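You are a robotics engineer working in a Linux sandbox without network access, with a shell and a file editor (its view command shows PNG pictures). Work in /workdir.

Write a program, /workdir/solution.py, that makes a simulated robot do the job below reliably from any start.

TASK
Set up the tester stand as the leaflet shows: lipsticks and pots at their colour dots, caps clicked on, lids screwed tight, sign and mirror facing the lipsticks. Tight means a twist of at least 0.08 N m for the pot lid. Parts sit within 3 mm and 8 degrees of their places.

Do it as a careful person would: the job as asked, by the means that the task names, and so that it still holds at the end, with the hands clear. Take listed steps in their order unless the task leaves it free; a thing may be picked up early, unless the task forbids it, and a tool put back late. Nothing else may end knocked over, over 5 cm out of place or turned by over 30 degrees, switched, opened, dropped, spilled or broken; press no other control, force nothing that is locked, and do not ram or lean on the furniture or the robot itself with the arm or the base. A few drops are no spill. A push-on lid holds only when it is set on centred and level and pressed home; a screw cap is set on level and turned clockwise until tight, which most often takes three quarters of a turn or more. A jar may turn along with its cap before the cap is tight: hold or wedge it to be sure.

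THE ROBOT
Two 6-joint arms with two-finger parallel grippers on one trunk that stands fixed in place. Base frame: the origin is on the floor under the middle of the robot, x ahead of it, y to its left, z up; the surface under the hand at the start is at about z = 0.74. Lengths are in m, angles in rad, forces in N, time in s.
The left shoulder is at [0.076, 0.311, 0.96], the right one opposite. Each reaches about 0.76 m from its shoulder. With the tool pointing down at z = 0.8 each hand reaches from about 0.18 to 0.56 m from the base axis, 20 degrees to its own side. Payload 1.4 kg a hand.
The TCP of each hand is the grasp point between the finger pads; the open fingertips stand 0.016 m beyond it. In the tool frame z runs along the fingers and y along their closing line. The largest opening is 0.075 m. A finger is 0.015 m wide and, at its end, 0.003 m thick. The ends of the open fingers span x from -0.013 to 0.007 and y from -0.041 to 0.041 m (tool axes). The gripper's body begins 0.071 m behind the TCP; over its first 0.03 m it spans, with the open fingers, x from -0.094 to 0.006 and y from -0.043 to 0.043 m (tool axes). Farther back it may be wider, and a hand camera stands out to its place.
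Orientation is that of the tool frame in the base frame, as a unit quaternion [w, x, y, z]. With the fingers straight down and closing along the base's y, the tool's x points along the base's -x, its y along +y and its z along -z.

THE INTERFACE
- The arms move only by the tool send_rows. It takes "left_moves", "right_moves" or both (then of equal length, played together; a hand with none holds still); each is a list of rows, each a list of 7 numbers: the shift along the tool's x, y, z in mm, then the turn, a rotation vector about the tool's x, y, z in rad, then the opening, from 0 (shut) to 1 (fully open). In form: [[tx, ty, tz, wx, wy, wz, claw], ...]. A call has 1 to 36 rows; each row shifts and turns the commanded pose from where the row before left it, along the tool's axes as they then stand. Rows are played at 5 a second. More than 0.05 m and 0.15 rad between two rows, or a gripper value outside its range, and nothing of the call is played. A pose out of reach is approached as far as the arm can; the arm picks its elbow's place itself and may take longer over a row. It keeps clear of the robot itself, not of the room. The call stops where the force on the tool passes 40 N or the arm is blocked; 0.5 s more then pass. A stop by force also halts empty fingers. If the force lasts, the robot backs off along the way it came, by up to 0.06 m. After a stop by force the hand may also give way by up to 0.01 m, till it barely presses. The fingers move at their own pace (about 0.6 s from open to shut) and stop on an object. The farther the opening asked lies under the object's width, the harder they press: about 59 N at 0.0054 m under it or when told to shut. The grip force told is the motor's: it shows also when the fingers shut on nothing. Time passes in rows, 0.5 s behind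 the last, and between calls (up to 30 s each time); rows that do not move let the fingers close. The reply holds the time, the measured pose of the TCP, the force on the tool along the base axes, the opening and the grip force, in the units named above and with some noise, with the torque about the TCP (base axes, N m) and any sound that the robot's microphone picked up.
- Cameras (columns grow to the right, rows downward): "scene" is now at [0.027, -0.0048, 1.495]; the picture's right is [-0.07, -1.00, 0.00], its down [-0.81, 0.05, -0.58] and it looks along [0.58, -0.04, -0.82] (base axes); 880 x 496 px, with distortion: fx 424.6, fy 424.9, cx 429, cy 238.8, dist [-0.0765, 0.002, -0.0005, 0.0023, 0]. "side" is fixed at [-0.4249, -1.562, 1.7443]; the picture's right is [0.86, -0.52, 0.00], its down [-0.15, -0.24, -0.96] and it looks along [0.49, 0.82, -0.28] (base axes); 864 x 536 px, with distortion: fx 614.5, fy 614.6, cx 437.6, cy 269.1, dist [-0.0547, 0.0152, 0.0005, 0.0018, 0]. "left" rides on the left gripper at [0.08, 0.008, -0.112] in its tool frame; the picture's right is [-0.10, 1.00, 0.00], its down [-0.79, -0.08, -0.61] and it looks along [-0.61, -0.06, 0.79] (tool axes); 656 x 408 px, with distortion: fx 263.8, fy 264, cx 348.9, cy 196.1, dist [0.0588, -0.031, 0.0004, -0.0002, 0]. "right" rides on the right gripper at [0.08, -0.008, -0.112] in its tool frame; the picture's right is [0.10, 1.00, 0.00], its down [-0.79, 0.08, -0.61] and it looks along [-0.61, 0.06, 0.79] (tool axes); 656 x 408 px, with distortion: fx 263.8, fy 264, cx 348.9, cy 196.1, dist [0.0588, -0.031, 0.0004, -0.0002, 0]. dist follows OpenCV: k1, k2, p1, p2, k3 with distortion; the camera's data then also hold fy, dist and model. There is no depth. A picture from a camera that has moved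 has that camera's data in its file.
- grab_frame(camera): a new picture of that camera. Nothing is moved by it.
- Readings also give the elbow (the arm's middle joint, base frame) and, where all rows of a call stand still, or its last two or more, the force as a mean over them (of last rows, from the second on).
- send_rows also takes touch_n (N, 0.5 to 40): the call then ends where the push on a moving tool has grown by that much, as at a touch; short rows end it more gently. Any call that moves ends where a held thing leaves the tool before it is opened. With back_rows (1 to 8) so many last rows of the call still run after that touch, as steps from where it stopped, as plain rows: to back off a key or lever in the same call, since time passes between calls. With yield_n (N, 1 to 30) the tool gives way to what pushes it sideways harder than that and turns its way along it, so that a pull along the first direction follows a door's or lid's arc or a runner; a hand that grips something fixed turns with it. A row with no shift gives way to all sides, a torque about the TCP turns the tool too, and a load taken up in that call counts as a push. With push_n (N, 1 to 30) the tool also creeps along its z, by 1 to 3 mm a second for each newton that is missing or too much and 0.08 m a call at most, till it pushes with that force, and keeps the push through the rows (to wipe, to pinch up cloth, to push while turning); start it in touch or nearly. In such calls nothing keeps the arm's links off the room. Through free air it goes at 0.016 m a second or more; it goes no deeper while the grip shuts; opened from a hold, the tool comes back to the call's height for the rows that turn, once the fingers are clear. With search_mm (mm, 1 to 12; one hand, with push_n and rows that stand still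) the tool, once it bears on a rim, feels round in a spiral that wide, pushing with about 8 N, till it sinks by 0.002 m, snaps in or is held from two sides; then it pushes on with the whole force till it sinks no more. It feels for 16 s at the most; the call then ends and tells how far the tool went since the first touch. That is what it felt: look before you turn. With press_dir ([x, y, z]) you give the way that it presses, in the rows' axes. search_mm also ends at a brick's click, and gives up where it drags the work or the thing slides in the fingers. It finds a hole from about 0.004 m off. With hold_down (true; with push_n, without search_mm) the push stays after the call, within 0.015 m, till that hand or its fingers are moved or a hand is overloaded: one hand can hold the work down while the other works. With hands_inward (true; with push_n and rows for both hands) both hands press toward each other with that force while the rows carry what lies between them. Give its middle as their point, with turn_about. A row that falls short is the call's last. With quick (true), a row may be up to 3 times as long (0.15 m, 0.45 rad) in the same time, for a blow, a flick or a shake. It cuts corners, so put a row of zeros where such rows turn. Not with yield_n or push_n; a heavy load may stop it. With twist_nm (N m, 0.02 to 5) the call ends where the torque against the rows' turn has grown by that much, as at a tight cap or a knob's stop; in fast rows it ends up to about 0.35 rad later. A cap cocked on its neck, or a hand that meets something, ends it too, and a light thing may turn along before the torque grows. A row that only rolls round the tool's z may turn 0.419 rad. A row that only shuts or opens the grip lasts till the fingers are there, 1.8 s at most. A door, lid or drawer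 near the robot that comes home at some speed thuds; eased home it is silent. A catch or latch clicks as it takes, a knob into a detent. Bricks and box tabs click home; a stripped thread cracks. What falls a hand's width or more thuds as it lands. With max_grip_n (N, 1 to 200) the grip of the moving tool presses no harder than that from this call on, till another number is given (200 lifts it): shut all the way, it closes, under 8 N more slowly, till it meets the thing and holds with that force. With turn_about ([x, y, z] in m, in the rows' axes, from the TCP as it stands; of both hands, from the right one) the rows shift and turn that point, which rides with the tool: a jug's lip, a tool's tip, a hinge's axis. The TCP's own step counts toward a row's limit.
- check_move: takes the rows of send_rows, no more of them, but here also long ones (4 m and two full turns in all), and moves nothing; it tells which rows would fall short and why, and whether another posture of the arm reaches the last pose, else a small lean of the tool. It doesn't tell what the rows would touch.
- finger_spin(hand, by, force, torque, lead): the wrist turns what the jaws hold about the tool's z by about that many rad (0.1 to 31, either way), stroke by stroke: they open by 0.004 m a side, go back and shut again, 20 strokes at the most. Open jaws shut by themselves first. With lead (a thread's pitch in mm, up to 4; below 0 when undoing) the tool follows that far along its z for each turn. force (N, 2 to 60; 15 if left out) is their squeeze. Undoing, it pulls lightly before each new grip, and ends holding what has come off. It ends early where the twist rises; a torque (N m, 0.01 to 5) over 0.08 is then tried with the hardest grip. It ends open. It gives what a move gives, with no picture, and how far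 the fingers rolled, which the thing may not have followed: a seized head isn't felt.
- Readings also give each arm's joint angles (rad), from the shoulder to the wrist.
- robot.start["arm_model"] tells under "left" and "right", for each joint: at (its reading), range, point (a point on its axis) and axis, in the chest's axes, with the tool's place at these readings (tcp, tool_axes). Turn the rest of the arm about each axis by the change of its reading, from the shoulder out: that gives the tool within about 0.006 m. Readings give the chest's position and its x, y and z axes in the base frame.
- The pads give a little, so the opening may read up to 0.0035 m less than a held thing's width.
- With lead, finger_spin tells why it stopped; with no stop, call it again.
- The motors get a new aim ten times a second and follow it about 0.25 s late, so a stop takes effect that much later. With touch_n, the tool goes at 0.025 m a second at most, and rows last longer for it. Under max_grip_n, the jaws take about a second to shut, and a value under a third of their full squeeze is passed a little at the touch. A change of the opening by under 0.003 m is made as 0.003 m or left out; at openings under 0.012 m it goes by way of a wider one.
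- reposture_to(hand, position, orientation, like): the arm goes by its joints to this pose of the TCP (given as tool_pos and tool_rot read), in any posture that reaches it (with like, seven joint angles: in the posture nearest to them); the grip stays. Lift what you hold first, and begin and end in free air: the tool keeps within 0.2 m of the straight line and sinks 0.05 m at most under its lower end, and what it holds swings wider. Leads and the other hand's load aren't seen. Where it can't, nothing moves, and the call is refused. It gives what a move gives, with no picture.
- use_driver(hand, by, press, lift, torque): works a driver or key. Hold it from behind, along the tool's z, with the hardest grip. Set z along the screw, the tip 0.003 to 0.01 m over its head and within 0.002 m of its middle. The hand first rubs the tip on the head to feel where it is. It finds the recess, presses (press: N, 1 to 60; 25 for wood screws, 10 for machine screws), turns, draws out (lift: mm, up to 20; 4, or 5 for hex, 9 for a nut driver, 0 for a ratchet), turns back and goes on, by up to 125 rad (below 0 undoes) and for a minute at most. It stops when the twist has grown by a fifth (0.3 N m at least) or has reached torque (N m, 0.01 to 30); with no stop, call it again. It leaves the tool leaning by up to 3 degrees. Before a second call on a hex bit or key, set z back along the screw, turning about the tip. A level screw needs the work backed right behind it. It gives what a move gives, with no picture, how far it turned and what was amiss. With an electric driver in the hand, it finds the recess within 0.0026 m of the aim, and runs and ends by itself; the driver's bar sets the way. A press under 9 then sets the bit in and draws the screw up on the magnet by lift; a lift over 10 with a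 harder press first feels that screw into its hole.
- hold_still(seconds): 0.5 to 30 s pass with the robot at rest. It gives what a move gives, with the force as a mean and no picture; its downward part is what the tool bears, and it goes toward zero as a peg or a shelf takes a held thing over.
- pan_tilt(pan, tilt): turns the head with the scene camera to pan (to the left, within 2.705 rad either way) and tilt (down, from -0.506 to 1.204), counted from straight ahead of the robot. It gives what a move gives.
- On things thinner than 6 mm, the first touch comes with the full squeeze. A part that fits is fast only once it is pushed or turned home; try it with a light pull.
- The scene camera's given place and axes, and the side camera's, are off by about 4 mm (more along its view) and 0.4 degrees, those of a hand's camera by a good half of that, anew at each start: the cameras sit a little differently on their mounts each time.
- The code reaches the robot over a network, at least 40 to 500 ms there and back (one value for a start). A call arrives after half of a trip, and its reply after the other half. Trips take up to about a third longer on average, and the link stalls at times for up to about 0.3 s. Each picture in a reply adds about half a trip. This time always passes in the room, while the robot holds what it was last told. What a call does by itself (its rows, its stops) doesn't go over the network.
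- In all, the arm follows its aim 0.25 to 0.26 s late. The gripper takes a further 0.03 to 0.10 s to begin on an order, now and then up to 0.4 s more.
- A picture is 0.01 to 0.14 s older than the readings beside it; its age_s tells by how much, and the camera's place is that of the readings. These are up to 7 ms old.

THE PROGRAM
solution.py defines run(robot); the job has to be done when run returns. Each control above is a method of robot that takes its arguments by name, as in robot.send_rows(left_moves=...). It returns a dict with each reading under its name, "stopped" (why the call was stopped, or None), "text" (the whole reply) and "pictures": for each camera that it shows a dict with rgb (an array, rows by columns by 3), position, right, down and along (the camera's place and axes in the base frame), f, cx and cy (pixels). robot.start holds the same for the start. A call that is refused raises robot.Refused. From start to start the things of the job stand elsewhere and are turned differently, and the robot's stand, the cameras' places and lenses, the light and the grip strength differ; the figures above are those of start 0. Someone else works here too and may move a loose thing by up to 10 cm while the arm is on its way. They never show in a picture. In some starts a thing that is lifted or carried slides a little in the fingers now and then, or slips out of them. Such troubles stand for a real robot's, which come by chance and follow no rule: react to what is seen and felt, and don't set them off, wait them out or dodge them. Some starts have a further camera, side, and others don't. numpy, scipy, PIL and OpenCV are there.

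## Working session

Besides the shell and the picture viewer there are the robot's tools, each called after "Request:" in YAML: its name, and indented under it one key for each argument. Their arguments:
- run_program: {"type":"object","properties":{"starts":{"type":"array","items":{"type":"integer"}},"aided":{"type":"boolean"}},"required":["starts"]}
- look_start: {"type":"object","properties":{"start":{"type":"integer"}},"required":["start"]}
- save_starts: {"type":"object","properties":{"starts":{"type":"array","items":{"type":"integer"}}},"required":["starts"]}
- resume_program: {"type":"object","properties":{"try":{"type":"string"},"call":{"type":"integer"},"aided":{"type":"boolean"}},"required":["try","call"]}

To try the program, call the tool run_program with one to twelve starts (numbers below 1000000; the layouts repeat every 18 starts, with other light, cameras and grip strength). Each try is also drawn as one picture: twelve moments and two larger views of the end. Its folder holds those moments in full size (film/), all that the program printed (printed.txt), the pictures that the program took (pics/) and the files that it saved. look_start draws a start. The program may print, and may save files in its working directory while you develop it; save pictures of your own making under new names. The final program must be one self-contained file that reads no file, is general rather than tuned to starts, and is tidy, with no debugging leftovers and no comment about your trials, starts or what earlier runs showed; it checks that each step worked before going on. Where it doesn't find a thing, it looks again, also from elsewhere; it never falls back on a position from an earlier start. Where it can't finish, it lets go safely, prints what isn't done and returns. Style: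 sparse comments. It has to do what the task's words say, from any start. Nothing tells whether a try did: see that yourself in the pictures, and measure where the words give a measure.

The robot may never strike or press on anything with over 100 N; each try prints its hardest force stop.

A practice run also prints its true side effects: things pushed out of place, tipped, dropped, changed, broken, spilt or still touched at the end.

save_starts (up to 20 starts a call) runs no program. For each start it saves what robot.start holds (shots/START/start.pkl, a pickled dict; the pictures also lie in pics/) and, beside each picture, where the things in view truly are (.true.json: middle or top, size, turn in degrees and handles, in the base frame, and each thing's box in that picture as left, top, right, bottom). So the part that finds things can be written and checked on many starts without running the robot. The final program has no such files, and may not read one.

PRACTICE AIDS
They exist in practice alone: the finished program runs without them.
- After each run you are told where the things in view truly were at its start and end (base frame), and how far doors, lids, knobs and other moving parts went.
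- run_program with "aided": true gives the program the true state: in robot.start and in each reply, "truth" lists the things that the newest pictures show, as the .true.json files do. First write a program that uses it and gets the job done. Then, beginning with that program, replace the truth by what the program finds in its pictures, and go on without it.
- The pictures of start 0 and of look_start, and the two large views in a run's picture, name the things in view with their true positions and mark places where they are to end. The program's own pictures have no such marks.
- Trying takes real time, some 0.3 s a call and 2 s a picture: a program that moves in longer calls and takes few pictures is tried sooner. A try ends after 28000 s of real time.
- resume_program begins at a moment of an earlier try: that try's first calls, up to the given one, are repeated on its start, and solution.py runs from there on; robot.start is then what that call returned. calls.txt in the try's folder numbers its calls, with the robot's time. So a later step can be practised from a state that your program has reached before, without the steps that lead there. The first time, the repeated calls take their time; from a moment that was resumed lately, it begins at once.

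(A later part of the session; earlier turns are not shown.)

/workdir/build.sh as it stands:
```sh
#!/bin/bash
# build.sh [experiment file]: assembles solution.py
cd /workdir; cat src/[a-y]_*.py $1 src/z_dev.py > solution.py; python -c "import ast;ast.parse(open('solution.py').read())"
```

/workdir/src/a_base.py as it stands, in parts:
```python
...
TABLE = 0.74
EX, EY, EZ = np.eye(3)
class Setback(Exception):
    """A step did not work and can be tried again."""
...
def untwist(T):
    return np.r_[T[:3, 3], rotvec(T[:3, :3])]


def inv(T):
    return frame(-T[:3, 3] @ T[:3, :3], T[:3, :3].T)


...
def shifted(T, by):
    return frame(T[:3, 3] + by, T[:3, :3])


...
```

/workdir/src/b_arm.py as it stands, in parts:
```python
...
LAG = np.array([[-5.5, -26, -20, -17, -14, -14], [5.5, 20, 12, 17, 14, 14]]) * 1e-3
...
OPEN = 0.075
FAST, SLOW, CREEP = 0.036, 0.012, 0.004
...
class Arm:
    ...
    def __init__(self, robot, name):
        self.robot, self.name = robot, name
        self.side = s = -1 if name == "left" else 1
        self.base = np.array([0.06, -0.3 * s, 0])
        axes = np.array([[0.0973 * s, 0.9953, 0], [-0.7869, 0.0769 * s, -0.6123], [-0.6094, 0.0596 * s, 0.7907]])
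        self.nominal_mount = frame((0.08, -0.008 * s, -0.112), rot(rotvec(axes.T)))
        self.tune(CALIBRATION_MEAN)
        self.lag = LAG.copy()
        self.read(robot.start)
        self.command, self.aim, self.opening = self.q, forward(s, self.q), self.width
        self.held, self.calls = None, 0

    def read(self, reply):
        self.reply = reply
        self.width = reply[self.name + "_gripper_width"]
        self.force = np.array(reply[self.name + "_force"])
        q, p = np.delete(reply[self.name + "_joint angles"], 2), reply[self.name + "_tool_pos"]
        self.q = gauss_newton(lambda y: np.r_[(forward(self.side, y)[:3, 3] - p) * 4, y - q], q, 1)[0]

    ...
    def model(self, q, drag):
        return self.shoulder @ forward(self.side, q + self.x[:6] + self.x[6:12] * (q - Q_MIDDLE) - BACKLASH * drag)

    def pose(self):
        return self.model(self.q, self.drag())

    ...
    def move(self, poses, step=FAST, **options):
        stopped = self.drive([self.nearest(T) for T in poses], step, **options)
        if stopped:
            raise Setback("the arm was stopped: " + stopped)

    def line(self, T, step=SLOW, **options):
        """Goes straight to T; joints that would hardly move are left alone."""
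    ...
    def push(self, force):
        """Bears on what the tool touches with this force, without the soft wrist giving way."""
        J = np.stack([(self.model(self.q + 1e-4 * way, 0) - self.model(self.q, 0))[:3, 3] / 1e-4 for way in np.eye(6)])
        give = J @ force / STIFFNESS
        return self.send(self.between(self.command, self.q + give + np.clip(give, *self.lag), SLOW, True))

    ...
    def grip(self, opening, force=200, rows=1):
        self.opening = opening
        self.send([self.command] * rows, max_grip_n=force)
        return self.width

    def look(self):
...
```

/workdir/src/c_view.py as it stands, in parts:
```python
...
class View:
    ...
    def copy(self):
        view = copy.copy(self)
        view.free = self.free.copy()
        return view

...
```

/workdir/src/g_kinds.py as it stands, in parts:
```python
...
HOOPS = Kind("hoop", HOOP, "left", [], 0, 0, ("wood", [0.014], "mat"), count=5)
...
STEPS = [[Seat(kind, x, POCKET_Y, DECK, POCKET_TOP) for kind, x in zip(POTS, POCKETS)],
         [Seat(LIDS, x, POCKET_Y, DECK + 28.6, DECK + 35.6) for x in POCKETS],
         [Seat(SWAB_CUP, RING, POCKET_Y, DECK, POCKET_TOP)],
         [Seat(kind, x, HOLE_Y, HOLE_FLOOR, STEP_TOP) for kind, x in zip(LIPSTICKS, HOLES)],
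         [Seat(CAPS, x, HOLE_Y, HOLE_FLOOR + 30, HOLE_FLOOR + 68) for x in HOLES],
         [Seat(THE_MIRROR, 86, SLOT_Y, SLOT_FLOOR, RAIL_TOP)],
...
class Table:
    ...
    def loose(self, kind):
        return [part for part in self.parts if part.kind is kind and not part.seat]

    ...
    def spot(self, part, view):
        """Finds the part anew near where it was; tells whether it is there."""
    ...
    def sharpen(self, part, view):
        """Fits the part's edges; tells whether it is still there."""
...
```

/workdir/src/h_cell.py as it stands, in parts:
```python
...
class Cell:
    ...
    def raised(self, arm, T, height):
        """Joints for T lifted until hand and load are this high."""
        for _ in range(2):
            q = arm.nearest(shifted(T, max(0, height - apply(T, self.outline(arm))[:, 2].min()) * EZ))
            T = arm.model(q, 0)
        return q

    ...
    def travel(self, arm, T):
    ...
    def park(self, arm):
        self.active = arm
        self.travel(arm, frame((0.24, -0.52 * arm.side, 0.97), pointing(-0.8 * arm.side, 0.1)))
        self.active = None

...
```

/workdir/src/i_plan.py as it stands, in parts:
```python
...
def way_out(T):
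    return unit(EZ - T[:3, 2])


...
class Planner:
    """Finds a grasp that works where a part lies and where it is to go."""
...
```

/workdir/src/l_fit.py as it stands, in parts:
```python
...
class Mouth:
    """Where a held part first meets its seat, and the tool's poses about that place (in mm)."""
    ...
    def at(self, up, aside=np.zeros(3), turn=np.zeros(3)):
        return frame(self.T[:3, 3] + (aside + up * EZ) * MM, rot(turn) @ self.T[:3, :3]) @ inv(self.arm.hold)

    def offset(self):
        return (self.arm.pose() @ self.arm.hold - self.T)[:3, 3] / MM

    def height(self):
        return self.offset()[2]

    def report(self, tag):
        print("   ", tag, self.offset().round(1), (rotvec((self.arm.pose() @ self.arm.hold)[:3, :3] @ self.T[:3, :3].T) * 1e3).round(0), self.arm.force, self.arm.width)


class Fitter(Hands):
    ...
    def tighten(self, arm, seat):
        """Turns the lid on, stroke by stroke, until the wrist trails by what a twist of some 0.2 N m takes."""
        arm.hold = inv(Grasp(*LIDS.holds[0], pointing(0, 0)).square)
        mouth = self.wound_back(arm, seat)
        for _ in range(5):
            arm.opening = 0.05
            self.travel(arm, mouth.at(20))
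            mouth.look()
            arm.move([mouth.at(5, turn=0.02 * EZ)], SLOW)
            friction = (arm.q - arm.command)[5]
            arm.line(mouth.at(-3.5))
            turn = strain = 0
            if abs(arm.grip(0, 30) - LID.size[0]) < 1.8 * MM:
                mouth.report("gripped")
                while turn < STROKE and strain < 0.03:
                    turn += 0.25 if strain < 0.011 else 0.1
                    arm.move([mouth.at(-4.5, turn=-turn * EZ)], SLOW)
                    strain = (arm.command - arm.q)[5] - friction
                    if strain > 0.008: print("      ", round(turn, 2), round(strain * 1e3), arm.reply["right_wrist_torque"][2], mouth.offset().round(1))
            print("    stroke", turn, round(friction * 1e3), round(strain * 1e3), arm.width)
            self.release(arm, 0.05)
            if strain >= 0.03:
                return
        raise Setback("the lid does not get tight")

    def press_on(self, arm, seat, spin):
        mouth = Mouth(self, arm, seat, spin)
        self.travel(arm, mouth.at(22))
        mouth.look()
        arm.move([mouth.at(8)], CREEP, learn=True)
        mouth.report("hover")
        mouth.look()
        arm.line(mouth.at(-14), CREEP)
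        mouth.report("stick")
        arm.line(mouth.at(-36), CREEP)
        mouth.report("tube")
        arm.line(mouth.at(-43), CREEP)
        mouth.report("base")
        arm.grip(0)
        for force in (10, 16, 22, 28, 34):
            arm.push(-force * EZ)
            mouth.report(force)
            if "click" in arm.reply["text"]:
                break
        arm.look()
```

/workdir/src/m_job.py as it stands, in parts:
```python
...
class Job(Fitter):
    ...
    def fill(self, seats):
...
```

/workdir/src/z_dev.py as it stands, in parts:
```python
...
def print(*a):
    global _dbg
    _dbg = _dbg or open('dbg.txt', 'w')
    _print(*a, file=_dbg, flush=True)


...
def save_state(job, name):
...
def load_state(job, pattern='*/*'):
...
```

```bash
cd /workdir; cat src/c_view.py src/d_stand.py; cat lib.py pv.py ov.py
```

```text
# ---------------------------------------------------------------- pictures

# along the finger: z, x of its slanted back, its thickness
FINGER = np.array([[16, -4, 3], [3, -14, 4.5], [-12, -25, 7], [-34, -44, 14], [-47, -66, 18], [-56, -94, 21],
                   [-71, -94, 22]]) * MM
FINGER_FRONT = 6 * MM
WOOD = np.array([180, 160, 128])


def sample(image, uv):
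    flat = uv.reshape(-1, uv.shape[-2], 2).astype(np.float32)
    values = cv2.remap(image, flat, None, cv2.INTER_LINEAR, borderMode=cv2.BORDER_REPLICATE)
    return values.reshape(uv.shape[:-1] + image.shape[2:])


def balanced(rgb):
    """The picture with its colours scaled so that the table top looks like WOOD."""
    pixels = rgb[::4, ::4].reshape(-1, 3) + 1.0
    green, blue = pixels[:, 1] / pixels[:, 0], pixels[:, 2] / pixels[:, 0]
    wood = pixels[(np.abs(green - 0.84) < 0.1) & (np.abs(blue - 0.6) < 0.13) & (pixels[:, 0] > 60)]
    if len(wood) < 200:
        return rgb
    bright = wood[wood[:, 0] >= np.median(wood[:, 0])]
    return np.clip(rgb * (WOOD / np.median(bright, 0)).astype(np.float32) + 0.5, 0, 255).astype(np.uint8)


class View:
    """A picture with the pose T of its camera (x right, y down, z ahead)."""

    def __init__(self, picture):
        axes = np.array([picture["right"], picture["down"], picture["along"]]).T
        self.T = frame(picture["position"], rot(rotvec(axes)))
        self.f = np.array([picture["f"], picture.get("fy", picture["f"])])
        self.c = np.array([picture["cx"], picture["cy"]])
        self.dist = picture.get("dist", [0] * 5)
        self.rgb = balanced(picture["rgb"])
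        self.free = np.zeros(self.rgb.shape[:2], np.uint8)
        self.free[3:-3, 3:-3] = 1

    def project(self, points):
        Q = (points - self.T[:3, 3]) @ self.T[:3, :3]
        depth = np.maximum(Q[..., 2], 0.01)
        x, y = Q[..., 0] / depth, Q[..., 1] / depth
        k1, k2, p1, p2 = self.dist[:4]
        r = np.minimum(x * x + y * y, 2.6)
        gain = 1 + k1 * r + k2 * r * r + 2 * (p1 * y + p2 * x)
        return np.stack([x * gain + p2 * r, y * gain + p1 * r], -1) * self.f + self.c

    def sees(self, points):
        return sample(self.free, self.project(points)) > 0

    def hide(self, points, margin=3):
        hull = cv2.convexHull(np.clip(self.project(points), -3000, 3000).astype(np.int32))
        cv2.fillConvexPoly(self.free, hull, 0)
        cv2.polylines(self.free, [hull], True, 0, 2 * margin)

    def copy(self):
        view = copy.copy(self)
        view.free = self.free.copy()
        return view

    def hide_fingers(self):
        for side in (-1, 1):
            for pair in zip(FINGER, FINGER[1:]):
                self.hide(apply(self.tool, np.array([[x, side * (self.width / 2 + y), z] for z, back, thick in pair
                                                     for x in (FINGER_FRONT, back) for y in (0, thick)])), 5)
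        body = itertools.product((-0.094, 0.008), (-0.05, 0.05), (-0.06, -0.1))
        self.hide(apply(self.tool, np.array(list(body))))


@functools.lru_cache(6)
def smoothed(view):
    return cv2.GaussianBlur(view.rgb.astype(np.float32), (0, 0), 0.6)


def straight_edge(a, b, bright, count):
    """Rows of point, tangent and the way to the brighter side."""
    a, b = np.array(a) * MM, np.array(b) * MM
    along = np.linspace(0.1, 0.9, count) if count < 8 else np.linspace(0.04, 0.96, count)
    return np.c_[a + along[:, None] * (b - a), np.tile(np.r_[unit(b - a), bright], (count, 1))]


def round_edge(centre, radius, bright, count):
    a = (np.arange(count) + 0.5) * 2 * np.pi / count
    out = np.c_[np.cos(a), np.sin(a), 0 * a]
    return np.c_[(out * radius + centre) * MM, np.cross(EZ, out), out * bright]


def box_edge(x0, x1, y0, y1, z, bright, nx, ny):
    return np.vstack([straight_edge((x0, y0, z), (x1, y0, z), -bright * EY, nx),
                      straight_edge((x0, y1, z), (x1, y1, z), bright * EY, nx),
                      straight_edge((x0, y0, z), (x0, y1, z), -bright * EX, ny),
                      straight_edge((x1, y0, z), (x1, y1, z), bright * EX, ny)])


def behind_boxes(points, eye, boxes):
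    d = eye - points
    d = np.where(np.abs(d) < 1e-9, 1e-9, d)[:, None]
    t0, t1 = (boxes[:, 0] + 2e-4 - points[:, None]) / d, (boxes[:, 1] - 2e-4 - points[:, None]) / d
    enter, leave = np.minimum(t0, t1).max(2), np.maximum(t0, t1).min(2)
    return ((enter < leave) & (leave > 0) & (enter < 1)).any(1)


def image_edges(view, edges, T):
    uv = view.project(apply(T, edges[:, :3]))
    tangent = unit(view.project(apply(T, edges[:, :3] + 1e-4 * edges[:, 3:6])) - uv)
    normal = tangent[:, ::-1] * (1, -1)
    bright = view.project(apply(T, edges[:, :3] + 1e-4 * edges[:, 6:9])) - uv
    return uv, normal * np.sign((bright * normal).sum(1))[:, None]


def nearest_peak(strength, offsets, reach):
    """For each profile of edge strengths, the offset and height of the peak that is strong and near."""
    inner = strength[:, 1:-1]
    peaks = (inner >= strength[:, 2:]) & (inner >= strength[:, :-2])
    merit = np.where(peaks, np.sqrt(np.maximum(inner, 0)) * np.exp(-0.5 * (offsets[1:-1] / reach) ** 2), 0)
    i, rows = merit.argmax(1) + 1, np.arange(len(merit))
    a, b, c = strength[rows, i - 1], strength[rows, i], strength[rows, i + 1]
    fraction = 0.5 * (a - c) / np.minimum(a - 2 * b + c, -1e-6)
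    return offsets[i] + fraction * (offsets[1] - offsets[0]), np.where(merit.max(1) > 0, b, 0)


def edge_misses(view, edges, T, reach):
    """For each edge, how far off it lies in the picture, how strong it is, and how it moves with T."""
    uv, normal = image_edges(view, edges, T)
    offsets = np.arange(-reach - 1, reach + 1.01, 0.5)
    line = uv[:, None] + offsets[:, None] * normal[:, None]
    profile = sample(smoothed(view), line)
    rise = profile[:, 2:] - profile[:, :-2]
    strength = rise.mean(2)
    if edges.shape[1] > 9:
        paints, gap = edges[:, 9:].astype(int), 1.3 * normal[:, None]
        inside, outside = (likeness(paints, sample(view.rgb, line[:, 1:-1] + way)) for way in (gap, -gap))
        strength = (norm(rise) / 1.7 - 1.5) * np.clip(0.25 + inside - outside, 0, 1)
    miss, height = nearest_peak(strength, offsets[1:-1], reach)
    return np.c_[miss, height, np.stack([((view.project(apply(T @ twist(1e-5 * e), edges[:, :3])) - uv) * normal).sum(1)
                                         for e in np.eye(6)], 1) / 1e-5]


def firmness(sigma):
    return np.diag(np.asarray(sigma) ** -2.0)


def fit_edges(sights, T, prior, stiffness, reaches):
    """Fits a pose to pairs of view and edges; returns it, its information matrix and the share of edges found."""
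    for reach in reaches:
        rows = np.vstack([edge_misses(view, edges, T, reach) for view, edges in sights])
        miss, height, J = rows[:, 0], rows[:, 1], rows[:, 2:]
        away, step = untwist(inv(prior) @ T), np.zeros(6)
        for _ in range(5):
            weight = np.clip((height - 1.5) / 10, 0, 1) / (1 + (4 * (miss - J @ step) / reach) ** 2) ** 2
            H = J.T @ (J * weight[:, None])
            step = np.linalg.solve(H + stiffness, J.T @ (weight * miss) - stiffness @ away)
        T = T @ twist(step)
    return T, H, np.mean((np.abs(miss) < 0.7) & (height > 2.5))


def slide_edges(view, edges, poses, reach):
    """Of the poses, the one whose edges match best after a shift in the picture; and that shift."""
    smooth = cv2.GaussianBlur(np.log(smoothed(view).mean(2) + 20), (0, 0), 1.3)
    gradient = np.dstack([cv2.Sobel(smooth, cv2.CV_32F, 1, 0), cv2.Sobel(smooth, cv2.CV_32F, 0, 1)])
    gradient *= (view.free / (norm(gradient) + 0.25))[..., None]
    gx, gy = np.pad(gradient.transpose(2, 0, 1), ((0, 0), (reach, reach), (reach, reach)))
    size, best = 2 * reach + 1, (-np.inf,)
    for T in poses:
        uv, normal = image_edges(view, edges, T)
        inside = (uv > 0).all(1) & (uv < np.array(view.free.shape[::-1]) - 1).all(1)
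        score = np.zeros((size, size), np.float32)
        for (u, v), (a, b) in zip(uv[inside].round().astype(int), normal[inside].tolist()):
            score += a * gx[v:v + size, u:u + size] + b * gy[v:v + size, u:u + size]
        if score.max() > best[0]:
            best = score.max(), T, np.array(np.unravel_index(score.argmax(), score.shape))[::-1] - reach
    return best[1:]


# ---------------------------------------------------------------- the stand, in mm of its own frame

HOLES, HOLE_Y, STEP_TOP = (-100, -50, 0, 50, 100), -46, 26.4
POCKETS, RING, POCKET_Y, DECK, POCKET_TOP = (-98, -34, 30), 98, 10, 20, 34
RAILS, SLOT_Y, RAIL_TOP = ((-128.1, 32.2), (41, 131)), 63.4, 40


def stand_model():
    edges = [box_edge(-135, 135, -68.1, -24.2, STEP_TOP, -1, 30, 8),
             round_edge((RING, POCKET_Y, POCKET_TOP), 17.4, 1, 24),
             round_edge((RING, POCKET_Y, POCKET_TOP), 21.4, -1, 24)]
    boxes = [((-135, -68.1, 0), (135, -24.2, STEP_TOP)), ((-140, -75, 0), (140, 75, 6)),
             ((-135, -24, 0), (135, 55, DECK))]
    for x in HOLES:
        edges += [round_edge((x, HOLE_Y, STEP_TOP), 10, 1, 20), round_edge((x, -61.9, STEP_TOP), 4.7, 1, 10)]
    for x in POCKETS:
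        edges.append(round_edge((x, POCKET_Y, DECK + 0.3), 4.6, 1, 10))
        for half, bright in ((18.8, 1), (23.1, -1)):
            edges.append(box_edge(x - half, x + half, POCKET_Y - half, POCKET_Y + half, POCKET_TOP, bright, 7, 7))
        for u, v in ((-21, 0), (21, 0), (0, -21), (0, 21)):
            a, b = (2.1, 23.1) if u else (23.1, 2.1)
            boxes.append(((x + u - a, POCKET_Y + v - b, 0), (x + u + a, POCKET_Y + v + b, POCKET_TOP)))
    for x0, x1 in RAILS:
        count = int((x1 - x0) / 8)
        edges += [box_edge(x0, x1, 55.5, 72.9, RAIL_TOP, -1, count, 4),
                  box_edge(x0 + 4.1, x1 - 4.1, 60.9, 65.8, RAIL_TOP, 1, count, 2)]
        boxes.append(((x0, 55.5, 0), (x1, 72.9, RAIL_TOP)))
    return np.vstack(edges), np.array(boxes) * MM


STAND_EDGES, STAND_BOXES = stand_model()
STAND_OUTLINE = np.array([((-140, -75, 0), (140, 75, 7)), ((-135, -68, 0), (135, 55, STEP_TOP)),
                          ((-121, -13, 0), (120, 33, POCKET_TOP)), ((-128, 55, 0), (131, 73, RAIL_TOP))]) * MM


def fit_fingers(view):
    """The tool's pose as its fingers show it, with the information matrix and the share of edges that match."""
    inner = np.array([[4, 0, 16], [-4.9, 0, 16], [-12.2, 0, 8], [-18.7, 0, 0], [-24.9, 0, -10], [-32.5, 0, -22]])
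    outer = np.array([[6, 2.9, 15], [6.6, 4.3, 5], [7.1, 5.6, -5], [7.6, 7.3, -15], [8.1, 11, -25]])
    tip = np.array([[6, 0.5, 16], [6, 1.3, 16]])
    edges = []
    for side in (-1, 1):
        for line, bright in ((inner, -side * EY), (outer, side * EY), (tip, EZ)):
            line = (line + (view.width / MM / 2 + 0.4) * EY) * (1, side, 1)
            edges += [straight_edge(a, b, bright, 4) for a, b in zip(line, line[1:])]
    edges = np.vstack(edges)
    view.free[:] = 1
    T, shift = slide_edges(view, edges, [shifted(view.tool, view.T[:3, 2] * d) for d in np.arange(-9, 10, 3) * MM], 20)
    T = shifted(T, view.T[:3, :2] @ (shift / view.f * 0.145))
    return fit_edges([(view, edges)], T, view.tool, firmness([0.004] * 3 + [0.006] * 3), (4, 3, 2, 1.5, 1.5))


def stand_edges_in(view, T):
    points = STAND_EDGES[:, :3]
    return STAND_EDGES[view.sees(apply(T, points)) & ~behind_boxes(points, apply(inv(T), view.T[:3, 3]), STAND_BOXES)]


def fit_stand(view, prior, sigma, slide=0):
    """The stand's pose near the prior, its information matrix, and the share of its edges that match."""
    T, reaches = prior, (3, 2, 1.5, 1.5)
    if slide:
        along, eye = view.T[:3, 2], view.T[:3, 3]
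        turns = np.radians(np.arange(-2, 2.1, 2) if slide < 25 else np.arange(-8, 8.1, 2))
        poses = [frame(eye + along * depth, rot(along * turn)) @ frame(-eye) @ prior
                 for turn in turns for depth in ((0,) if slide < 25 else (-0.012, 0, 0.012))]
        edges = STAND_EDGES[~behind_boxes(STAND_EDGES[:, :3], apply(inv(T), eye), STAND_BOXES)]
        T, shift = slide_edges(view, edges[::2], poses, slide)
        points = apply(T, edges[::25, :3])
        goal = view.project(points) + shift
        swing = gauss_newton(lambda w: (view.project((points - eye) @ rot(w).T + eye) - goal).ravel(), np.zeros(3), 2)[0]
        T, reaches = frame(eye, rot(swing)) @ frame(-eye) @ T, (6, 5, 4, 3) + reaches
    edges = stand_edges_in(view, T)
    if len(edges) < 40:
        return prior, np.zeros((6, 6)), 0.0
    return fit_edges([(view, edges)], T, prior, firmness(sigma), reaches)


def flattened(T):
    return upright(T[0, 3], T[1, 3], TABLE, heading(T[:3, 0]))


class Floor:
    """A grid over the table on which pictures are laid flat."""

    def __init__(self, cell, x=(0.16, 0.82), y=(-0.66, 0.58)):
        self.cell = cell
        self.xy = np.dstack(np.meshgrid(np.arange(*x, cell), np.arange(*y, cell), indexing="ij"))

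    def pixels(self, view, z):
        return view.project(np.dstack([self.xy, np.full(self.xy.shape[:2], z)]))

    def best(self, image, shape, radius, yaws, allowed):
        """Score, x, y and yaw of the best match for each yaw; shape gives the template from its own x and y."""
        grid = np.arange(-int(radius / self.cell), int(radius / self.cell) + 1) * self.cell
        x, y = np.meshgrid(grid, grid, indexing="ij")
        for yaw in yaws:
            kernel = shape(np.cos(yaw) * x + np.sin(yaw) * y, np.cos(yaw) * y - np.sin(yaw) * x)
            score = cv2.filter2D(image, -1, np.float32(kernel)) * allowed
            at = np.unravel_index(score.argmax(), score.shape)
            yield score[at], *self.xy[at], yaw


def framed(half_x, half_y, rim):
    """Template of a rectangle against its surroundings."""
    def shape(x, y):
        out = np.maximum(np.abs(x) - half_x, np.abs(y) - half_y)
        inside, outside = out < 0, (out > 0) & (out < rim)
        return inside / inside.sum() - outside / outside.sum()
    return shape


def find_stand(view):
    floor = Floor(4 * MM)
    red, _, blue = cv2.split(sample(view.rgb.astype(np.float32), floor.pixels(view, TABLE + 0.025)))
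    white = np.clip((blue / (red + 1) - 0.78) / 0.12, 0, 1) * np.clip((blue - 108) / 20, 0, 1)
    yaws, allowed = np.radians(np.arange(0, 180, 3)), (floor.xy[..., 0] < 0.68) & (np.abs(floor.xy[..., 1]) < 0.42)
    guesses = sorted(floor.best(white, framed(0.136, 0.072, 0.014), 0.18, yaws, allowed))
    sigma = (0.03, 0.03, 0.005, 0.007, 0.007, 0.2)
    for _, x, y, yaw in guesses[:-13:-3]:
        fits = [fit_stand(view, upright(x, y, TABLE, yaw + turn), sigma, 8) for turn in (0, np.pi)]
        T, _, share = max(fits, key=lambda fit: fit[2])
        if share > 0.5:
            return T
    return None


def calibrate(arm, sightings, stands):
    """Fits the arm's model to sightings of the stand, and of the fingers (those without a stand)."""
    n, trust = len(arm.x), np.ones(len(sightings))

    def residual(y):
        arm.tune(y[:n])
        slack = y[n:].reshape(-1, 3)
        rows = [(arm.x - CALIBRATION_MEAN) / CALIBRATION_SIGMA, (slack / (0.0015, 0.0015, 0.004)).ravel()]
        for weight, (k, q, drag, seen, root) in zip(trust, sightings):
            target = inv(arm.mount)
            if k is not None:
                target = target @ inv(arm.model(q, drag)) @ stands[k] @ upright(*slack[k, :2], 0, slack[k, 2])
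            rows.append(weight * root @ untwist(inv(seen) @ target))
        return np.concatenate(rows)

    y = np.r_[arm.x, np.zeros(3 * len(stands))]
    for step in range(5):
        y = gauss_newton(residual, y, 1)[0]
        misfit = norm(residual(y)[len(y):].reshape(-1, 6)) / trust
        if step:
            if misfit.max() < 7:
                break
            trust = 1 / (1 + (misfit / 7) ** 4) ** 0.5
    return misfit


def sighting(k, view, T, H, noise):
    covariance = np.linalg.inv(H / 0.25 + np.eye(6)) + np.diag(np.square(noise))
    return k, view.q, view.drag, inv(view.T) @ T, np.linalg.cholesky(np.linalg.inv(covariance)).T


import glob,pickle,time,sys,os,json
for _f in sorted(glob.glob('/workdir/src/[a-y]_*.py')): exec(compile(open(_f).read(),_f,'exec'))
np.set_printoptions(precision=4,suppress=True,linewidth=170)
def show(im,name='v/a.png'): cv2.imwrite('/workdir/'+name,im[...,::-1])
def start(s): return pickle.load(open(f'/workdir/shots/{s}/start.pkl','rb'))
class FakeStart:
    def __init__(s,st): s.start=st
def dots(im,uv,z,col=(0,255,0),r=1):
    for u in uv.reshape(-1,2): cv2.circle(im,tuple(int(a) for a in ((u+.5)*z-.5).round()),r,col,-1)
def zoom(im,z): return cv2.resize(im,None,fx=z,fy=z,interpolation=cv2.INTER_CUBIC)
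def tile(ims,cols):
    H=max(i.shape[0] for i in ims);W=max(i.shape[1] for i in ims)
    ims=[cv2.copyMakeBorder(i,0,H-i.shape[0],0,W-i.shape[1],0) for i in ims]
    while len(ims)%cols: ims.append(ims[0]*0)
    return np.vstack([np.hstack(ims[i:i+cols]) for i in range(0,len(ims),cols)])
def loadlog(run):
    return pickle.load(open(glob.glob(f'/workdir/runs/{run}*/log.pkl')[0],'rb'))
def unpack(r):
    r=dict(r);r['pictures']={c:{**p,'rgb':cv2.imdecode(p['rgb'],-1)} for c,p in r['pictures'].items()};return r
def commands(log,state=None):
    """yields index, hand, list of commanded joints per row, reading after"""
    cmd={};arms={h:Arm(FakeStart(log[0][2]),h) for h in ('left','right')}
    if state: cmd={h:forward(arms[h].side,v['command']) for h,v in pickle.load(open(state,'rb'))['arms'].items()}
    for i,(name,k,r) in enumerate(log):
        if name=='reposture_to':
            cmd[k['hand']]=frame(k['position'],Rotation.from_quat(np.roll(k['orientation'],-1)).as_matrix());arms[k['hand']].read(r)
        if name=='send_rows':
            h='left' if 'left_moves' in k else 'right';a=arms[h];qs=[backward(a.side,cmd[h])];q0=a.q
            for row in k[h+'_moves']:
                cmd[h]=cmd[h]@twist(np.array(row[:6])*[1e-3,1e-3,1e-3,1,1,1]);qs.append(backward(a.side,cmd[h]))
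            a.read(r);yield i,h,np.array(qs),q0,a.q,r
def loadviews(s=None):
    out=[]
    for d in pickle.load(open('/workdir/views.pkl','rb')):
        if s is not None and d['s']!=s: continue
        w=View.__new__(View);w.__dict__.update(d);w.rgb=cv2.imdecode(d['png'],-1);w.free=cv2.imdecode(d['free'],-1);del w.png;out.append(w)
    return out
def things(s): return json.load(open(f'/workdir/shots/{s}/pics/000_scene.true.json'))['things']
def truepose(t,h=None):
    h=h or t['size'][2];R=rot(np.radians(t['yaw'])*EZ)@rot(np.radians(t['tilt'])*EY)
    return frame(np.array(t['centre'])-R[:,2]*h/2,R)
def sceneview(s):
    """scene view with its pose corrected on the true boxes"""
    v=View(start(s)['pictures']['scene']);P=[];U=[]
    for t in things(s):
        if 'box' in t and t['tilt']==0 and t['name'] in('tester lipstick','cream pot','swab cup','tester mirror','tester sign','tester stand'):
            C=np.array(list(itertools.product((-.5,.5),repeat=3)))*t['size']@rot(np.radians(t['yaw'])*EZ).T+t['centre'];P.append(C);b=t['box'];U.append([(b[0]+b[2])/2,(b[1]+b[3])/2])
    P=np.array(P);T0=v.T.copy()
    def res(x):
        v.T=T0@twist(x);u=v.project(P);return np.r_[((u.min(1)+u.max(1))/2-U).ravel(),x/([.012]*3+[.014]*3)]
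    x,_=gauss_newton(res,np.zeros(6),3);res(x);return v
def loadsurvey(s):
    d=pickle.load(open(glob.glob(f'/workdir/runs/0[01][09]_start{s}/survey.pkl')[0],'rb'));out=[]
    for x in d['views']:
        w=View.__new__(View);w.__dict__.update(x);w.rgb=cv2.imdecode(x['png'],-1);w.free=cv2.imdecode(x['free'],-1);del w.png;out.append(w)
    d['views']=out
    try: X=pickle.load(open('/workdir/recal.pkl','rb'))
    except OSError: return d
    for h,vs in (('left',out[1:7]),('right',out[7:])):
        a=Arm(FakeStart(_st0()),h);a.tune(X[s,h])
        for v in vs: v.tool=a.model(v.q,v.drag);v.T=v.tool@a.mount
    return d
@functools.cache
def _st0(): return {k:v for k,v in start(0).items() if k!='pictures'}
class Replay:
    """serves a recorded log again; calls must come in the same order"""
    class Refused(Exception): pass
    def __init__(s,log): s.log=log;s.i=0;s.start=unpack(log[0][2]);s.truth=None
    def __getattr__(s,name):
        def call(**k):
            s.i+=1
            if s.i>=len(s.log) or s.log[s.i][0]!=name: raise EOFError((s.i,name))
            r=unpack(s.log[s.i][2]);s.truth=r.get('truth',s.truth);return r
        return call
def handviews(log):
    """hand views of a log with joints and drag"""
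    arms={h:Arm(FakeStart(log[0][2]),h) for h in ('left','right')};st={}
    for i,h,qs,q0,q1,r in commands(log): st[i]=(h,qs[-1],r)
    for i,(name,k,r) in enumerate(log):
        if i in st: a=arms[st[i][0]];a.read(r);a.command=st[i][1]
        if name=='grab_frame' and k['camera'] in arms:
            a=arms[k['camera']];a.robot=type('R',(),{'grab_frame':lambda s,camera,r=r:unpack(r)})();yield i,a
def loadfits(run):
    d=glob.glob(f'/workdir/runs/{run}*')[0];log=pickle.load(open(d+'/log.pkl','rb'));out=[]
    with open(d+'/fits.pkl','rb') as f:
        while True:
            try: x=pickle.load(f)
            except EOFError: break
            i=x['call']
            while not(log[i][0]=='grab_frame'): i-=1
            x['pic']=list(log[i][2]['pictures'].values())[0]['rgb'];x['shape']=[k for k in KINDS+[HOOPS] if k.name==x['name']][0].shape;out.append(x)
    return out
def fitview(x):
    v=View.__new__(View);v.__dict__.update(x['view']);v.rgb=balanced(cv2.imdecode(x['pic'],-1));v.free=cv2.imdecode(x['free'],-1);return v
def overlay(v,shape,Ts,z=3,half=60,label='',at=None):
    c=v.project(apply(Ts[-1],shape.middle)) if at is None else at;x0,y0=(np.clip(c,half,np.array(v.rgb.shape[1::-1])-half)-half).astype(int)
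    im=zoom(v.rgb[y0:y0+2*half,x0:x0+2*half],z)
    for T,col in zip(Ts[::-1],((0,255,0),(255,0,255))):
        e=shape.outline(apply(inv(T),v.T[:3,3]))[0];P=apply(T,e[:,:3]);P=P[v.sees(P)] if len(P) else P
        dots(im,v.project(P)-(x0,y0),z,col,1)
    cv2.putText(im,label,(3,14),0,.5,(0,255,255),1);return im

def stateof(run):
    l=open(glob.glob(f'/workdir/runs/{run}*/dbg.txt')[0]).readline().split()
    return l[1] if l[0]=='LOADED' else None
from lib import *
log=loadlog(sys.argv[1]);ims=[]
for a in sys.argv[2:]:
    lo,hi=(map(int,a.split('-')) if '-' in a else (int(a),int(a)))
    for i in range(lo,min(hi+1,len(log))):
        if log[i][0]=='grab_frame':
            im=cv2.imdecode(list(log[i][2]['pictures'].values())[0]['rgb'],-1);cv2.putText(im,str(i),(5,20),0,.7,(0,255,255),2);ims.append(im)
show(tile(ims,2 if len(ims)<5 else 3))
from lib import *
F=loadfits(sys.argv[1]);a,b=int(sys.argv[2]),int(sys.argv[3]);half=int(sys.argv[4]) if len(sys.argv)>4 else 64
show(tile([overlay(fitview(x),x['shape'],[x['T']],160/half,half,f"{x['call']} {x['who']}") for x in F if a<=x['call']<=b][:20],5))
```

```bash
cd /workdir; python - <<'E'
import re
s=open('src/l_fit.py').read()
i=s.index("    def press_on")
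s=s[:i]+'''    def press_on(self, arm, seat, spin):
        """Threads the cap over the stick and its tube, and pushes until it is heard to snap."""
        mouth, snaps = Mouth(self, arm, seat, spin), arm.snaps
        for _ in range(4):
            self.travel(arm, mouth.at(22))
            mouth.look()
            arm.move([mouth.at(8)], CREEP, learn=True)
            mouth.look()
            for depth in (14, 27, 36, 43):
                arm.line(mouth.at(-depth), CREEP)
                mouth.report(depth)
                if mouth.height() > 9 - depth:
                    break
            if mouth.height() < -31:
                arm.grip(0)
                for force in (10, 16, 20, 24, 28):
                    if arm.snaps == snaps:
                        arm.push(-force * EZ)
                        mouth.report(force)
                if arm.snaps > snaps:
                    return
            print("RETRY")
            arm.line(mouth.at(10), CREEP)
        raise Setback("the cap does not snap on")


'''
open('src/l_fit.py','w').write(s)
s=open('src/b_arm.py').read()
s=s.replace("        self.lag = LAG.copy()\n        self.read(robot.start)","        self.lag, self.snaps = LAG.copy(), 0\n        self.read(robot.start)")
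s=s.replace("""        self.reply = reply
""","""        self.reply = reply
        self.snaps += "heard: snap" in reply["text"]
""")
open('src/b_arm.py','w').write(s)
E
grep -h SOUND runs/03[23]*/dbg.txt | head; grep -h SOUND runs/*/dbg.txt | sed 's/SOUND [0-9]* //' | sort | uniq -c
cat > exp/e14.py <<'E'


def run(robot):
    job = Job(robot)
    load_state(job)
    job.fill(STEPS[1])
    save_state(job,'lids')
    job.park(job.active)
E
./build.sh exp/e14.py
```

```text
SOUND 20 heard: snap
SOUND 89 heard: snap
SOUND 154 heard: snap
      3 heard: snap
```

Request:
resume_program:
  try: "025_start6"
  call: 157

```text
start 6: the program ran to its end; ended at 559 s after 167 calls; force stops 0; side effects: none; picture: runs/034_start6/film.png
truly, at the start (base frame, m): tester stand middle [0.526, -0.065, 0.76], turned 165.0 degrees; tester lipstick middle [0.53, 0.165, 0.78], turned -90.0 degrees; tester lipstick middle [0.3, 0.301, 0.774], turned -157.0 degrees; tester lipstick middle [0.489, 0.083, 0.78], turned -69.0 degrees; tester lipstick middle [0.537, 0.248, 0.78], turned -138.0 degrees; tester lipstick middle [0.449, 0.229, 0.78], turned 110.0 degrees; cream pot middle [0.475, -0.44, 0.764], turned -90.0 degrees; cream pot middle [0.485, -0.265, 0.764], turned 15.0 degrees; cream pot middle [0.479, -0.333, 0.764], turned 154.0 degrees; swab cup middle [0.629, -0.266, 0.78], turned 87.0 degrees; tester sign middle [0.655, 0.19, 0.796], turned -90.0 degrees; tester mirror middle [0.655, -0.415, 0.796], turned -90.0 degrees; lipstick cap middle [0.572, 0.294, 0.756], turned -79.0 degrees; lipstick cap middle [0.607, 0.224, 0.756], turned -103.0 degrees; lipstick cap middle [0.569, 0.154, 0.756], turned 124.0 degrees; lipstick cap middle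 [0.613, 0.103, 0.756], turned 96.0 degrees
truly, at the end (base frame, m): tester stand middle [0.336, -0.06, 0.76], turned -92.0 degrees; tester lipstick middle [0.53, 0.165, 0.78], turned -90.0 degrees; tester lipstick middle [0.3, 0.301, 0.774], turned -157.0 degrees; tester lipstick middle [0.489, 0.083, 0.78], turned -69.0 degrees; tester lipstick middle [0.537, 0.248, 0.78], turned -138.0 degrees; tester lipstick middle [0.449, 0.229, 0.78], turned 110.0 degrees; cream pot middle [0.348, 0.038, 0.778], turned -4.0 degrees; cream pot middle [0.345, -0.026, 0.778], turned -5.0 degrees; cream pot middle [0.343, -0.091, 0.778], turned 178.0 degrees; swab cup middle [0.629, -0.266, 0.78], turned 87.0 degrees; tester sign middle [0.655, 0.19, 0.796], turned -90.0 degrees; tester mirror middle [0.655, -0.415, 0.796], turned -90.0 degrees; lipstick cap middle [0.572, 0.294, 0.756], turned -79.0 degrees; lipstick cap middle [0.607, 0.224, 0.756], turned -103.0 degrees; lipstick cap middle [0.569, 0.154, 0.756], turned 124.0 degrees; lipstick cap middle [0.613, 0.103, 0.756], turned 96.0 degrees
t recent call last):
  File "solution.py", line 1971, in run
    _run(rec)
    ~~~~^^^^^
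  File "solution.py", line 1926, in run
    job.fill(STEPS[1])
    ~~~~~~~~^^^^^^^^^^
  File "solution.py", line 1911, in fill
    self.place(part, seat, plan)
    ~~~~~~~~~~^^^^^^^^^^^^^^^^^^
  File "solution.py", line 1874, in place
    _, grasp, goal, final = self.take(arm, part, seat, plan)
                            ~~~~~~~~~^^^^^^^^^^^^^^^^^^^^^^^
  File "solution.py", line 1639, in take
    raise Setback("the %s is not where it was" % part.kind.name)
<run_path>.Setback: the lid is not where it was
```

```bash
cd /workdir; cat runs/034_start6/dbg.txt | cut -c1-200 | head -120; python pv.py 034 150-167
```

```text
LOADED /workdir/runs/025_start6/pots.state 0.026135489491050594
===== lid call 0 269.3
spot lid 0.67 0.67 [0. 1. 0.]
take lid 0.5 True lean 0.0 skew 0.0 0.049 0.01
sharpen 0.58 [-0.2872  0.6886  0.0506]
sharpen 0.48 [-0.3412  0.4149  0.0073]
miss [-0.5  0.1 -1.1 -2.1 -0.6 -2.9]
width 0.0335 17.9
hold 0.47 [-0.1  0.  -0.1 -0.  -0.8 -0. ]
hold 0.47 [ 0.1 -0.   0.   0.   0.2  0. ]
stand 0.74 [-0.   0.6  0.2  1.  -0.5 -1.6]
hold 0.43 [ 0.1 -0.   0.1  0.   0.5  0. ]
stand 0.76 [-0.2  0.3  0.8 -1.3  0.9  0.8]
    hover [ 0.5 -0.4  4.4] [ 1. -3. -1.] [0.4 0.2 1. ] 0.0335
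    down [ 0.4 -0.  -3.3] [ 3.  0. -2.] [-0.8 -0.6  4.9] 0.0335
    turned [-2.   1.4 -4.5] [  -8.   -6. 2705.] [ 3.4  4.2 -0.2] 0.0335
stand 0.78 [ 0.3  0.2  0.6 -1.6  1.6 -3.3]
    gripped [ 0.7 -1.2 -4.8] [-1. -0. -3.] [-1.1 -0.7  1.5] 0.0338
       0.25 14 0.05 [ 0.6 -1.8 -4.9]
       0.35 10 0.07 [ 0.3 -1.7 -4.8]
       0.6 15 0.05 [-0.6 -2.  -4.6]
       0.7 15 0.03 [-0.8 -2.6 -4.9]
       0.8 12 0.06 [-1.4 -2.3 -5. ]
       1.15 11 0.09 [-2.2 -2.6 -4.7]
       1.4 16 0.04 [-3.3 -2.3 -5.1]
       1.75 9 0.07 [-3.9 -2.1 -5.4]
       2.0 13 0.09 [-3.8 -1.4 -5.3]
       2.1 10 0.05 [-3.7 -0.3 -5. ]
       2.35 13 0.08 [-4.3 -0.2 -5.4]
       2.45 11 0.08 [-4.6 -0.1 -5.7]
       2.55 12 0.1 [-4.5  0.2 -5.8]
       2.65 11 0.09 [-4.5  0.7 -5.4]
       2.75 13 0.05 [-4.5  1.  -5.9]
       2.85 15 0.04 [-4.6  1.1 -5.7]
       2.95 12 0.11 [-4.4  1.4 -5.8]
       3.05 9 0.07 [-4.3  1.8 -6.1]
       3.3 9 0.06 [-4.2  2.2 -6.3]
       3.55 14 0.08 [-3.6  2.9 -6.5]
       3.65 14 0.05 [-3.5  3.3 -6.3]
    stroke 3.650000000000001 12 14 0.0338
stand 0.78 [-0.  -0.   0.8 -1.5  0.9 -0.6]
    gripped [ 0.6 -0.4 -4.5] [-2. -1. -3.] [0.2 0.1 3. ] 0.0338
       0.25 8 0.07 [ 0.1 -1.2 -4.3]
       0.5 14 0.05 [ 0.2 -1.7 -4.4]
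       0.6 10 0.04 [-0.6 -1.7 -4.5]
       0.85 10 0.09 [-1.2 -2.2 -4.6]
       1.1 11 0.04 [-1.9 -2.2 -4.8]
       1.35 14 0.08 [-2.3 -2.4 -4.8]
       1.7 11 0.06 [-3.7 -2.1 -5. ]
       2.05 19 0.12 [-4.  -1.2 -5.1]
       2.15 19 0.2 [-3.9 -0.7 -4.8]
       2.25 21 0.21 [-4.1 -0.6 -4.7]
       2.35 38 0.39 [-4.1 -0.4 -4.9]
    stroke 2.3500000000000005 15 38 0.0338
stand 0.87 [ 0.  -1.9 -0.6 -1.   0.5  4. ]
seated 0.56 [ 0.  -0.1  0.9] [ 0.001 -0.001]
===== lid call 79 406.3
spot lid 0.66 0.66 [0. 0. 0.]
take lid 0.66 True lean 0.0 skew 0.0 0.049 0.01
sharpen 0.55 [-1.2838 -0.0128  0.1202]
sharpen 0.56 [0.0715 0.0686 0.0287]
miss [-0.5 -0.4  0.8  1.8 -0.1 -3.6]
width 0.0341 16.0
hold 0.45 [ 0.3  0.  -0.1 -0.  -0.4 -0. ]
hold 0.43 [ 0.4 -0.  -0.  -0.  -0.2 -0. ]
stand 0.69 [ 0.3  1.3 -0.2  1.4 -1.   2.4]
hold 0.37 [-0.1 -0.   0.1  0.   0.6  0. ]
stand 0.7 [ 0.2  0.2  0.  -0.1 -1.2 -2.8]
    hover [-0.7  0.8  3.1] [-1.  6. -1.] [1.4 0.2 2.3] 0.0341
    down [-0.   0.2 -2. ] [-2.  2. -2.] [0.1 1.  5. ] 0.0341
    turned [-0.8  2.1 -3.9] [  -9.   -3. 2701.] [3.4 3.  1. ] 0.0341
stand 0.73 [-0.3  0.2 -0.1  0.5 -0.2 -0.7]
    gripped [ 1.1 -0.2 -2.8] [ 2. -5. -1.] [0.8 0.1 1.8] 0.0341
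       0.25 15 0.08 [ 0.7 -0.9 -3.1]
       0.35 10 0.04 [ 0.9 -1.4 -3. ]
       0.6 14 0.08 [-0.  -1.3 -2.8]
       0.95 15 0.06 [-0.8 -1.7 -3.3]
       1.05 13 0.08 [-1.5 -1.5 -3.1]
       1.15 11 0.07 [-1.4 -1.6 -3.3]
       1.25 9 0.05 [-1.4 -1.1 -3.6]
       1.5 13 0.03 [-2.5 -1.2 -3.6]
       1.6 9 0.07 [-2.1 -0.9 -3.7]
       1.85 13 0.08 [-2.4 -0.5 -4.1]
       1.95 14 0.04 [-2.5 -0.5 -4.1]
       2.05 9 0.09 [-2.6 -0.1 -3.9]
       2.3 12 0.06 [-2.7  0.  -4.2]
       2.4 12 0.13 [-2.8  0.3 -4.2]
       2.5 11 0.09 [-2.7  0.5 -4.1]
       2.75 16 0.1 [-2.8  0.9 -4.1]
       2.85 13 0.08 [-2.6  1.3 -4.2]
       2.95 9 0.04 [-2.6  1.8 -4.3]
       3.2 12 0.11 [-2.7  2.  -4.5]
       3.3 15 0.07 [-2.2  2.  -4.6]
       3.4 10 0.1 [-2.5  2.2 -4.4]
       3.65 15 0.07 [-1.9  2.4 -4.5]
    stroke 3.650000000000001 12 15 0.0341
stand 0.73 [-0.2  0.   0.3 -0.7  2.1 -2.6]
    gripped [ 1.4  0.4 -3.8] [ 3. -5. -1.] [-1.4 -1.   2.6] 0.0338
       0.25 8 0.09 [-0.  -0.6 -3.9]
       0.5 12 0.05 [-0.1 -1.  -3.6]
       0.85 13 0.06 [-1.3 -0.8 -4. ]
       0.95 13 0.07 [-1.3 -1.3 -4.1]
       1.05 11 0.09 [-1.4 -1.3 -4.1]
       1.3 9 0.1 [-1.5 -1.3 -4.3]
       1.55 9 0.07 [-2.4 -1.2 -4.3]
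       1.8 9 0.1 [-2.8 -1.  -4.6]
       2.05 17 0.14 [-2.7 -0.  -4.8]
       2.15 20 0.14 [-2.5 -0.1 -4.8]
       2.25 20 0.2 [-2.7  0.2 -4.9]
       2.35 26 0.26 [-2.7  0.4 -5.1]
       2.7 59 0.51 [-1.   1.1 -4.9]
    stroke 2.7 16 59 0.0338
stand 0.82 [-0.2 -1.  -0.3 -1.3  1.9  4.2]
seated 0.49 [-0.   0.1  1.7] [ 0.001 -0.003]
===== lid call 161 548.1
spot lid 0.41 0.42 [2. 0. 0.]
take lid 1.89 False lean -10.0 skew 0.0 0.049 0.01
sharpen 0.01 [0. 0. 0.]
Traceback (most recent call last):
  File "solution.py", line 1971, in run
```

View /workdir/v/a.png

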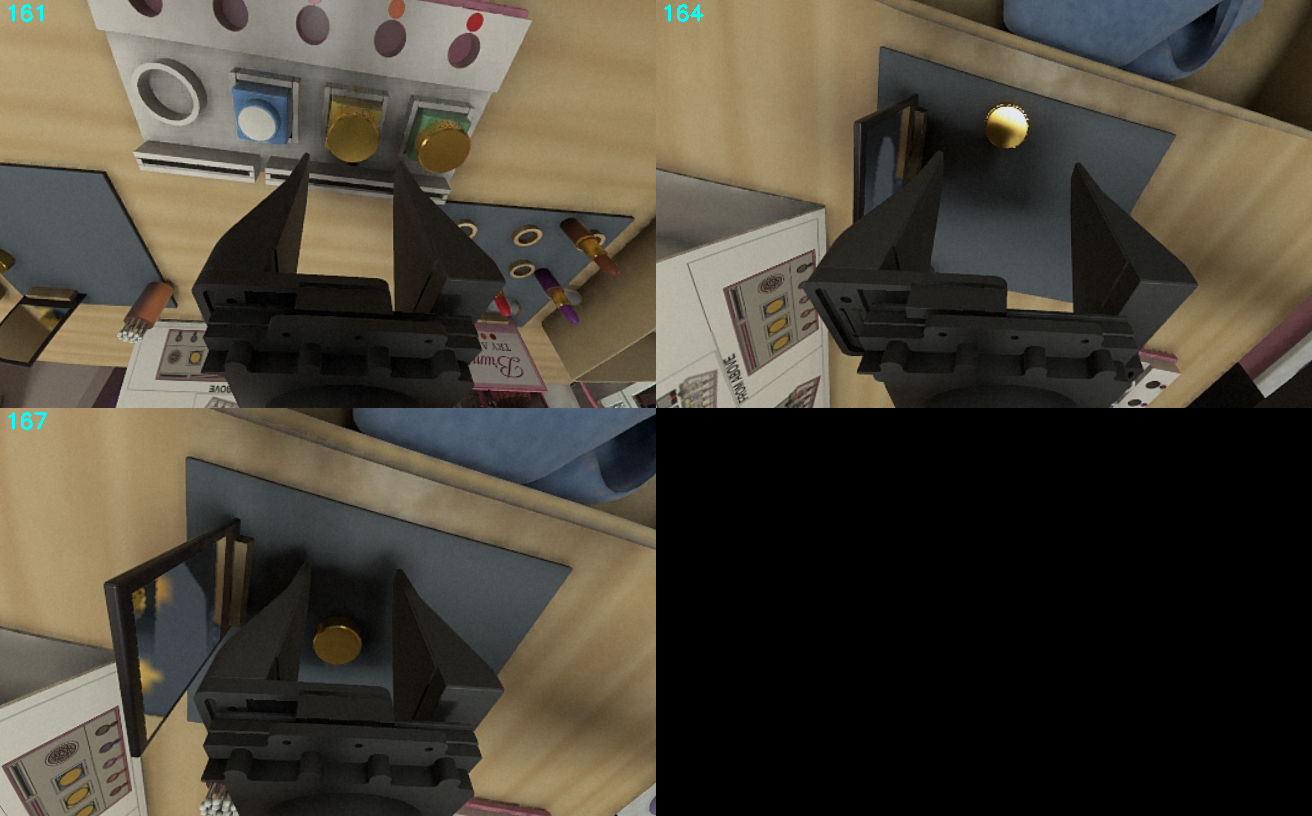

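```bash
cd /workdir; python - <<'E'
s=open('src/l_fit.py').read()
s=s.replace('''            turn = strain = 0
''','''            turn = strain = 0
''').replace('''                    strain = (arm.command - arm.q)[5] - friction
                    if strain > 0.008: print("      ", round(turn, 2), round(strain * 1e3), arm.reply["right_wrist_torque"][2], mouth.offset().round(1))
''','''                    strain = max(strain - 0.004, (arm.command - arm.q)[5] - friction)
                    if strain > 0.017: print("      ", round(turn, 2), round(strain * 1e3), arm.reply["right_wrist_torque"][2], mouth.offset().round(1))
''').replace("turn += 0.25 if strain < 0.011 else 0.1","turn += 0.25 if strain < 0.016 else 0.1")
open('src/l_fit.py','w').write(s)
E
cat > exp/e15.py <<'E'


def run(robot):
    job = Job(robot)
    load_state(job)
    job.table.parts=[p for p in job.table.parts if p.kind is not HOOPS]
    for seat in STEPS[5] + STEPS[6]:
        part = job.table.loose(seat.kind)[0]; arm = job.arms[seat.kind.hand]
        plan = Planner(job.table, arm, part).plan(seat)
        print(seat.kind.name, part.T, plan[0], plan[1].G, plan[1].skew, plan[2])
        arm.opening = OPEN
        T = part.T @ plan[1].G
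        job.travel(arm, arm.model(job.raised(arm, shifted(T, way_out(T) * 0.02), TABLE + 0.125), 0))
        print(job.table.spot(part, arm.look()), part.T)
        plan = Planner(job.table, arm, part).plan(seat)
        grasp = plan[1]; print(plan[0], grasp.G, grasp.skew)
        arm.opening = grasp.opening
        T = part.T @ grasp.G
        job.travel(arm, shifted(T, way_out(T) * 0.03))
        for back in (0.018, 0):
            arm.line(shifted(part.T @ grasp.G, way_out(T) * back), learn=back > 0)
            job.table.sharpen(part, arm.look())
            print("miss", (untwist(inv(arm.pose()) @ part.T @ grasp.G) * 1e3).round(1))
        print(arm.grip(0, 8), arm.reply[arm.name + "_gripper_force"], arm.force); arm.look()
        for k in range(4):
            arm.line(shifted(arm.pose(), 0.007 * EZ), CREEP)
            print(arm.width, arm.reply[arm.name + "_gripper_force"], arm.force, arm.pose()[:3,3]); arm.look()
        print(arm.grip(0), arm.reply[arm.name + "_gripper_force"], arm.force); arm.look()
        arm.held, arm.hold = part, inv(grasp.square)
        mouth = Mouth(job, arm, seat, 0)
        job.travel(arm, mouth.at(20)); arm.look()
        robot.grab_frame(camera='scene')
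        save_state(job, seat.kind.name)
        break
E
./build.sh exp/e15.py
```

```text
(no output)
```

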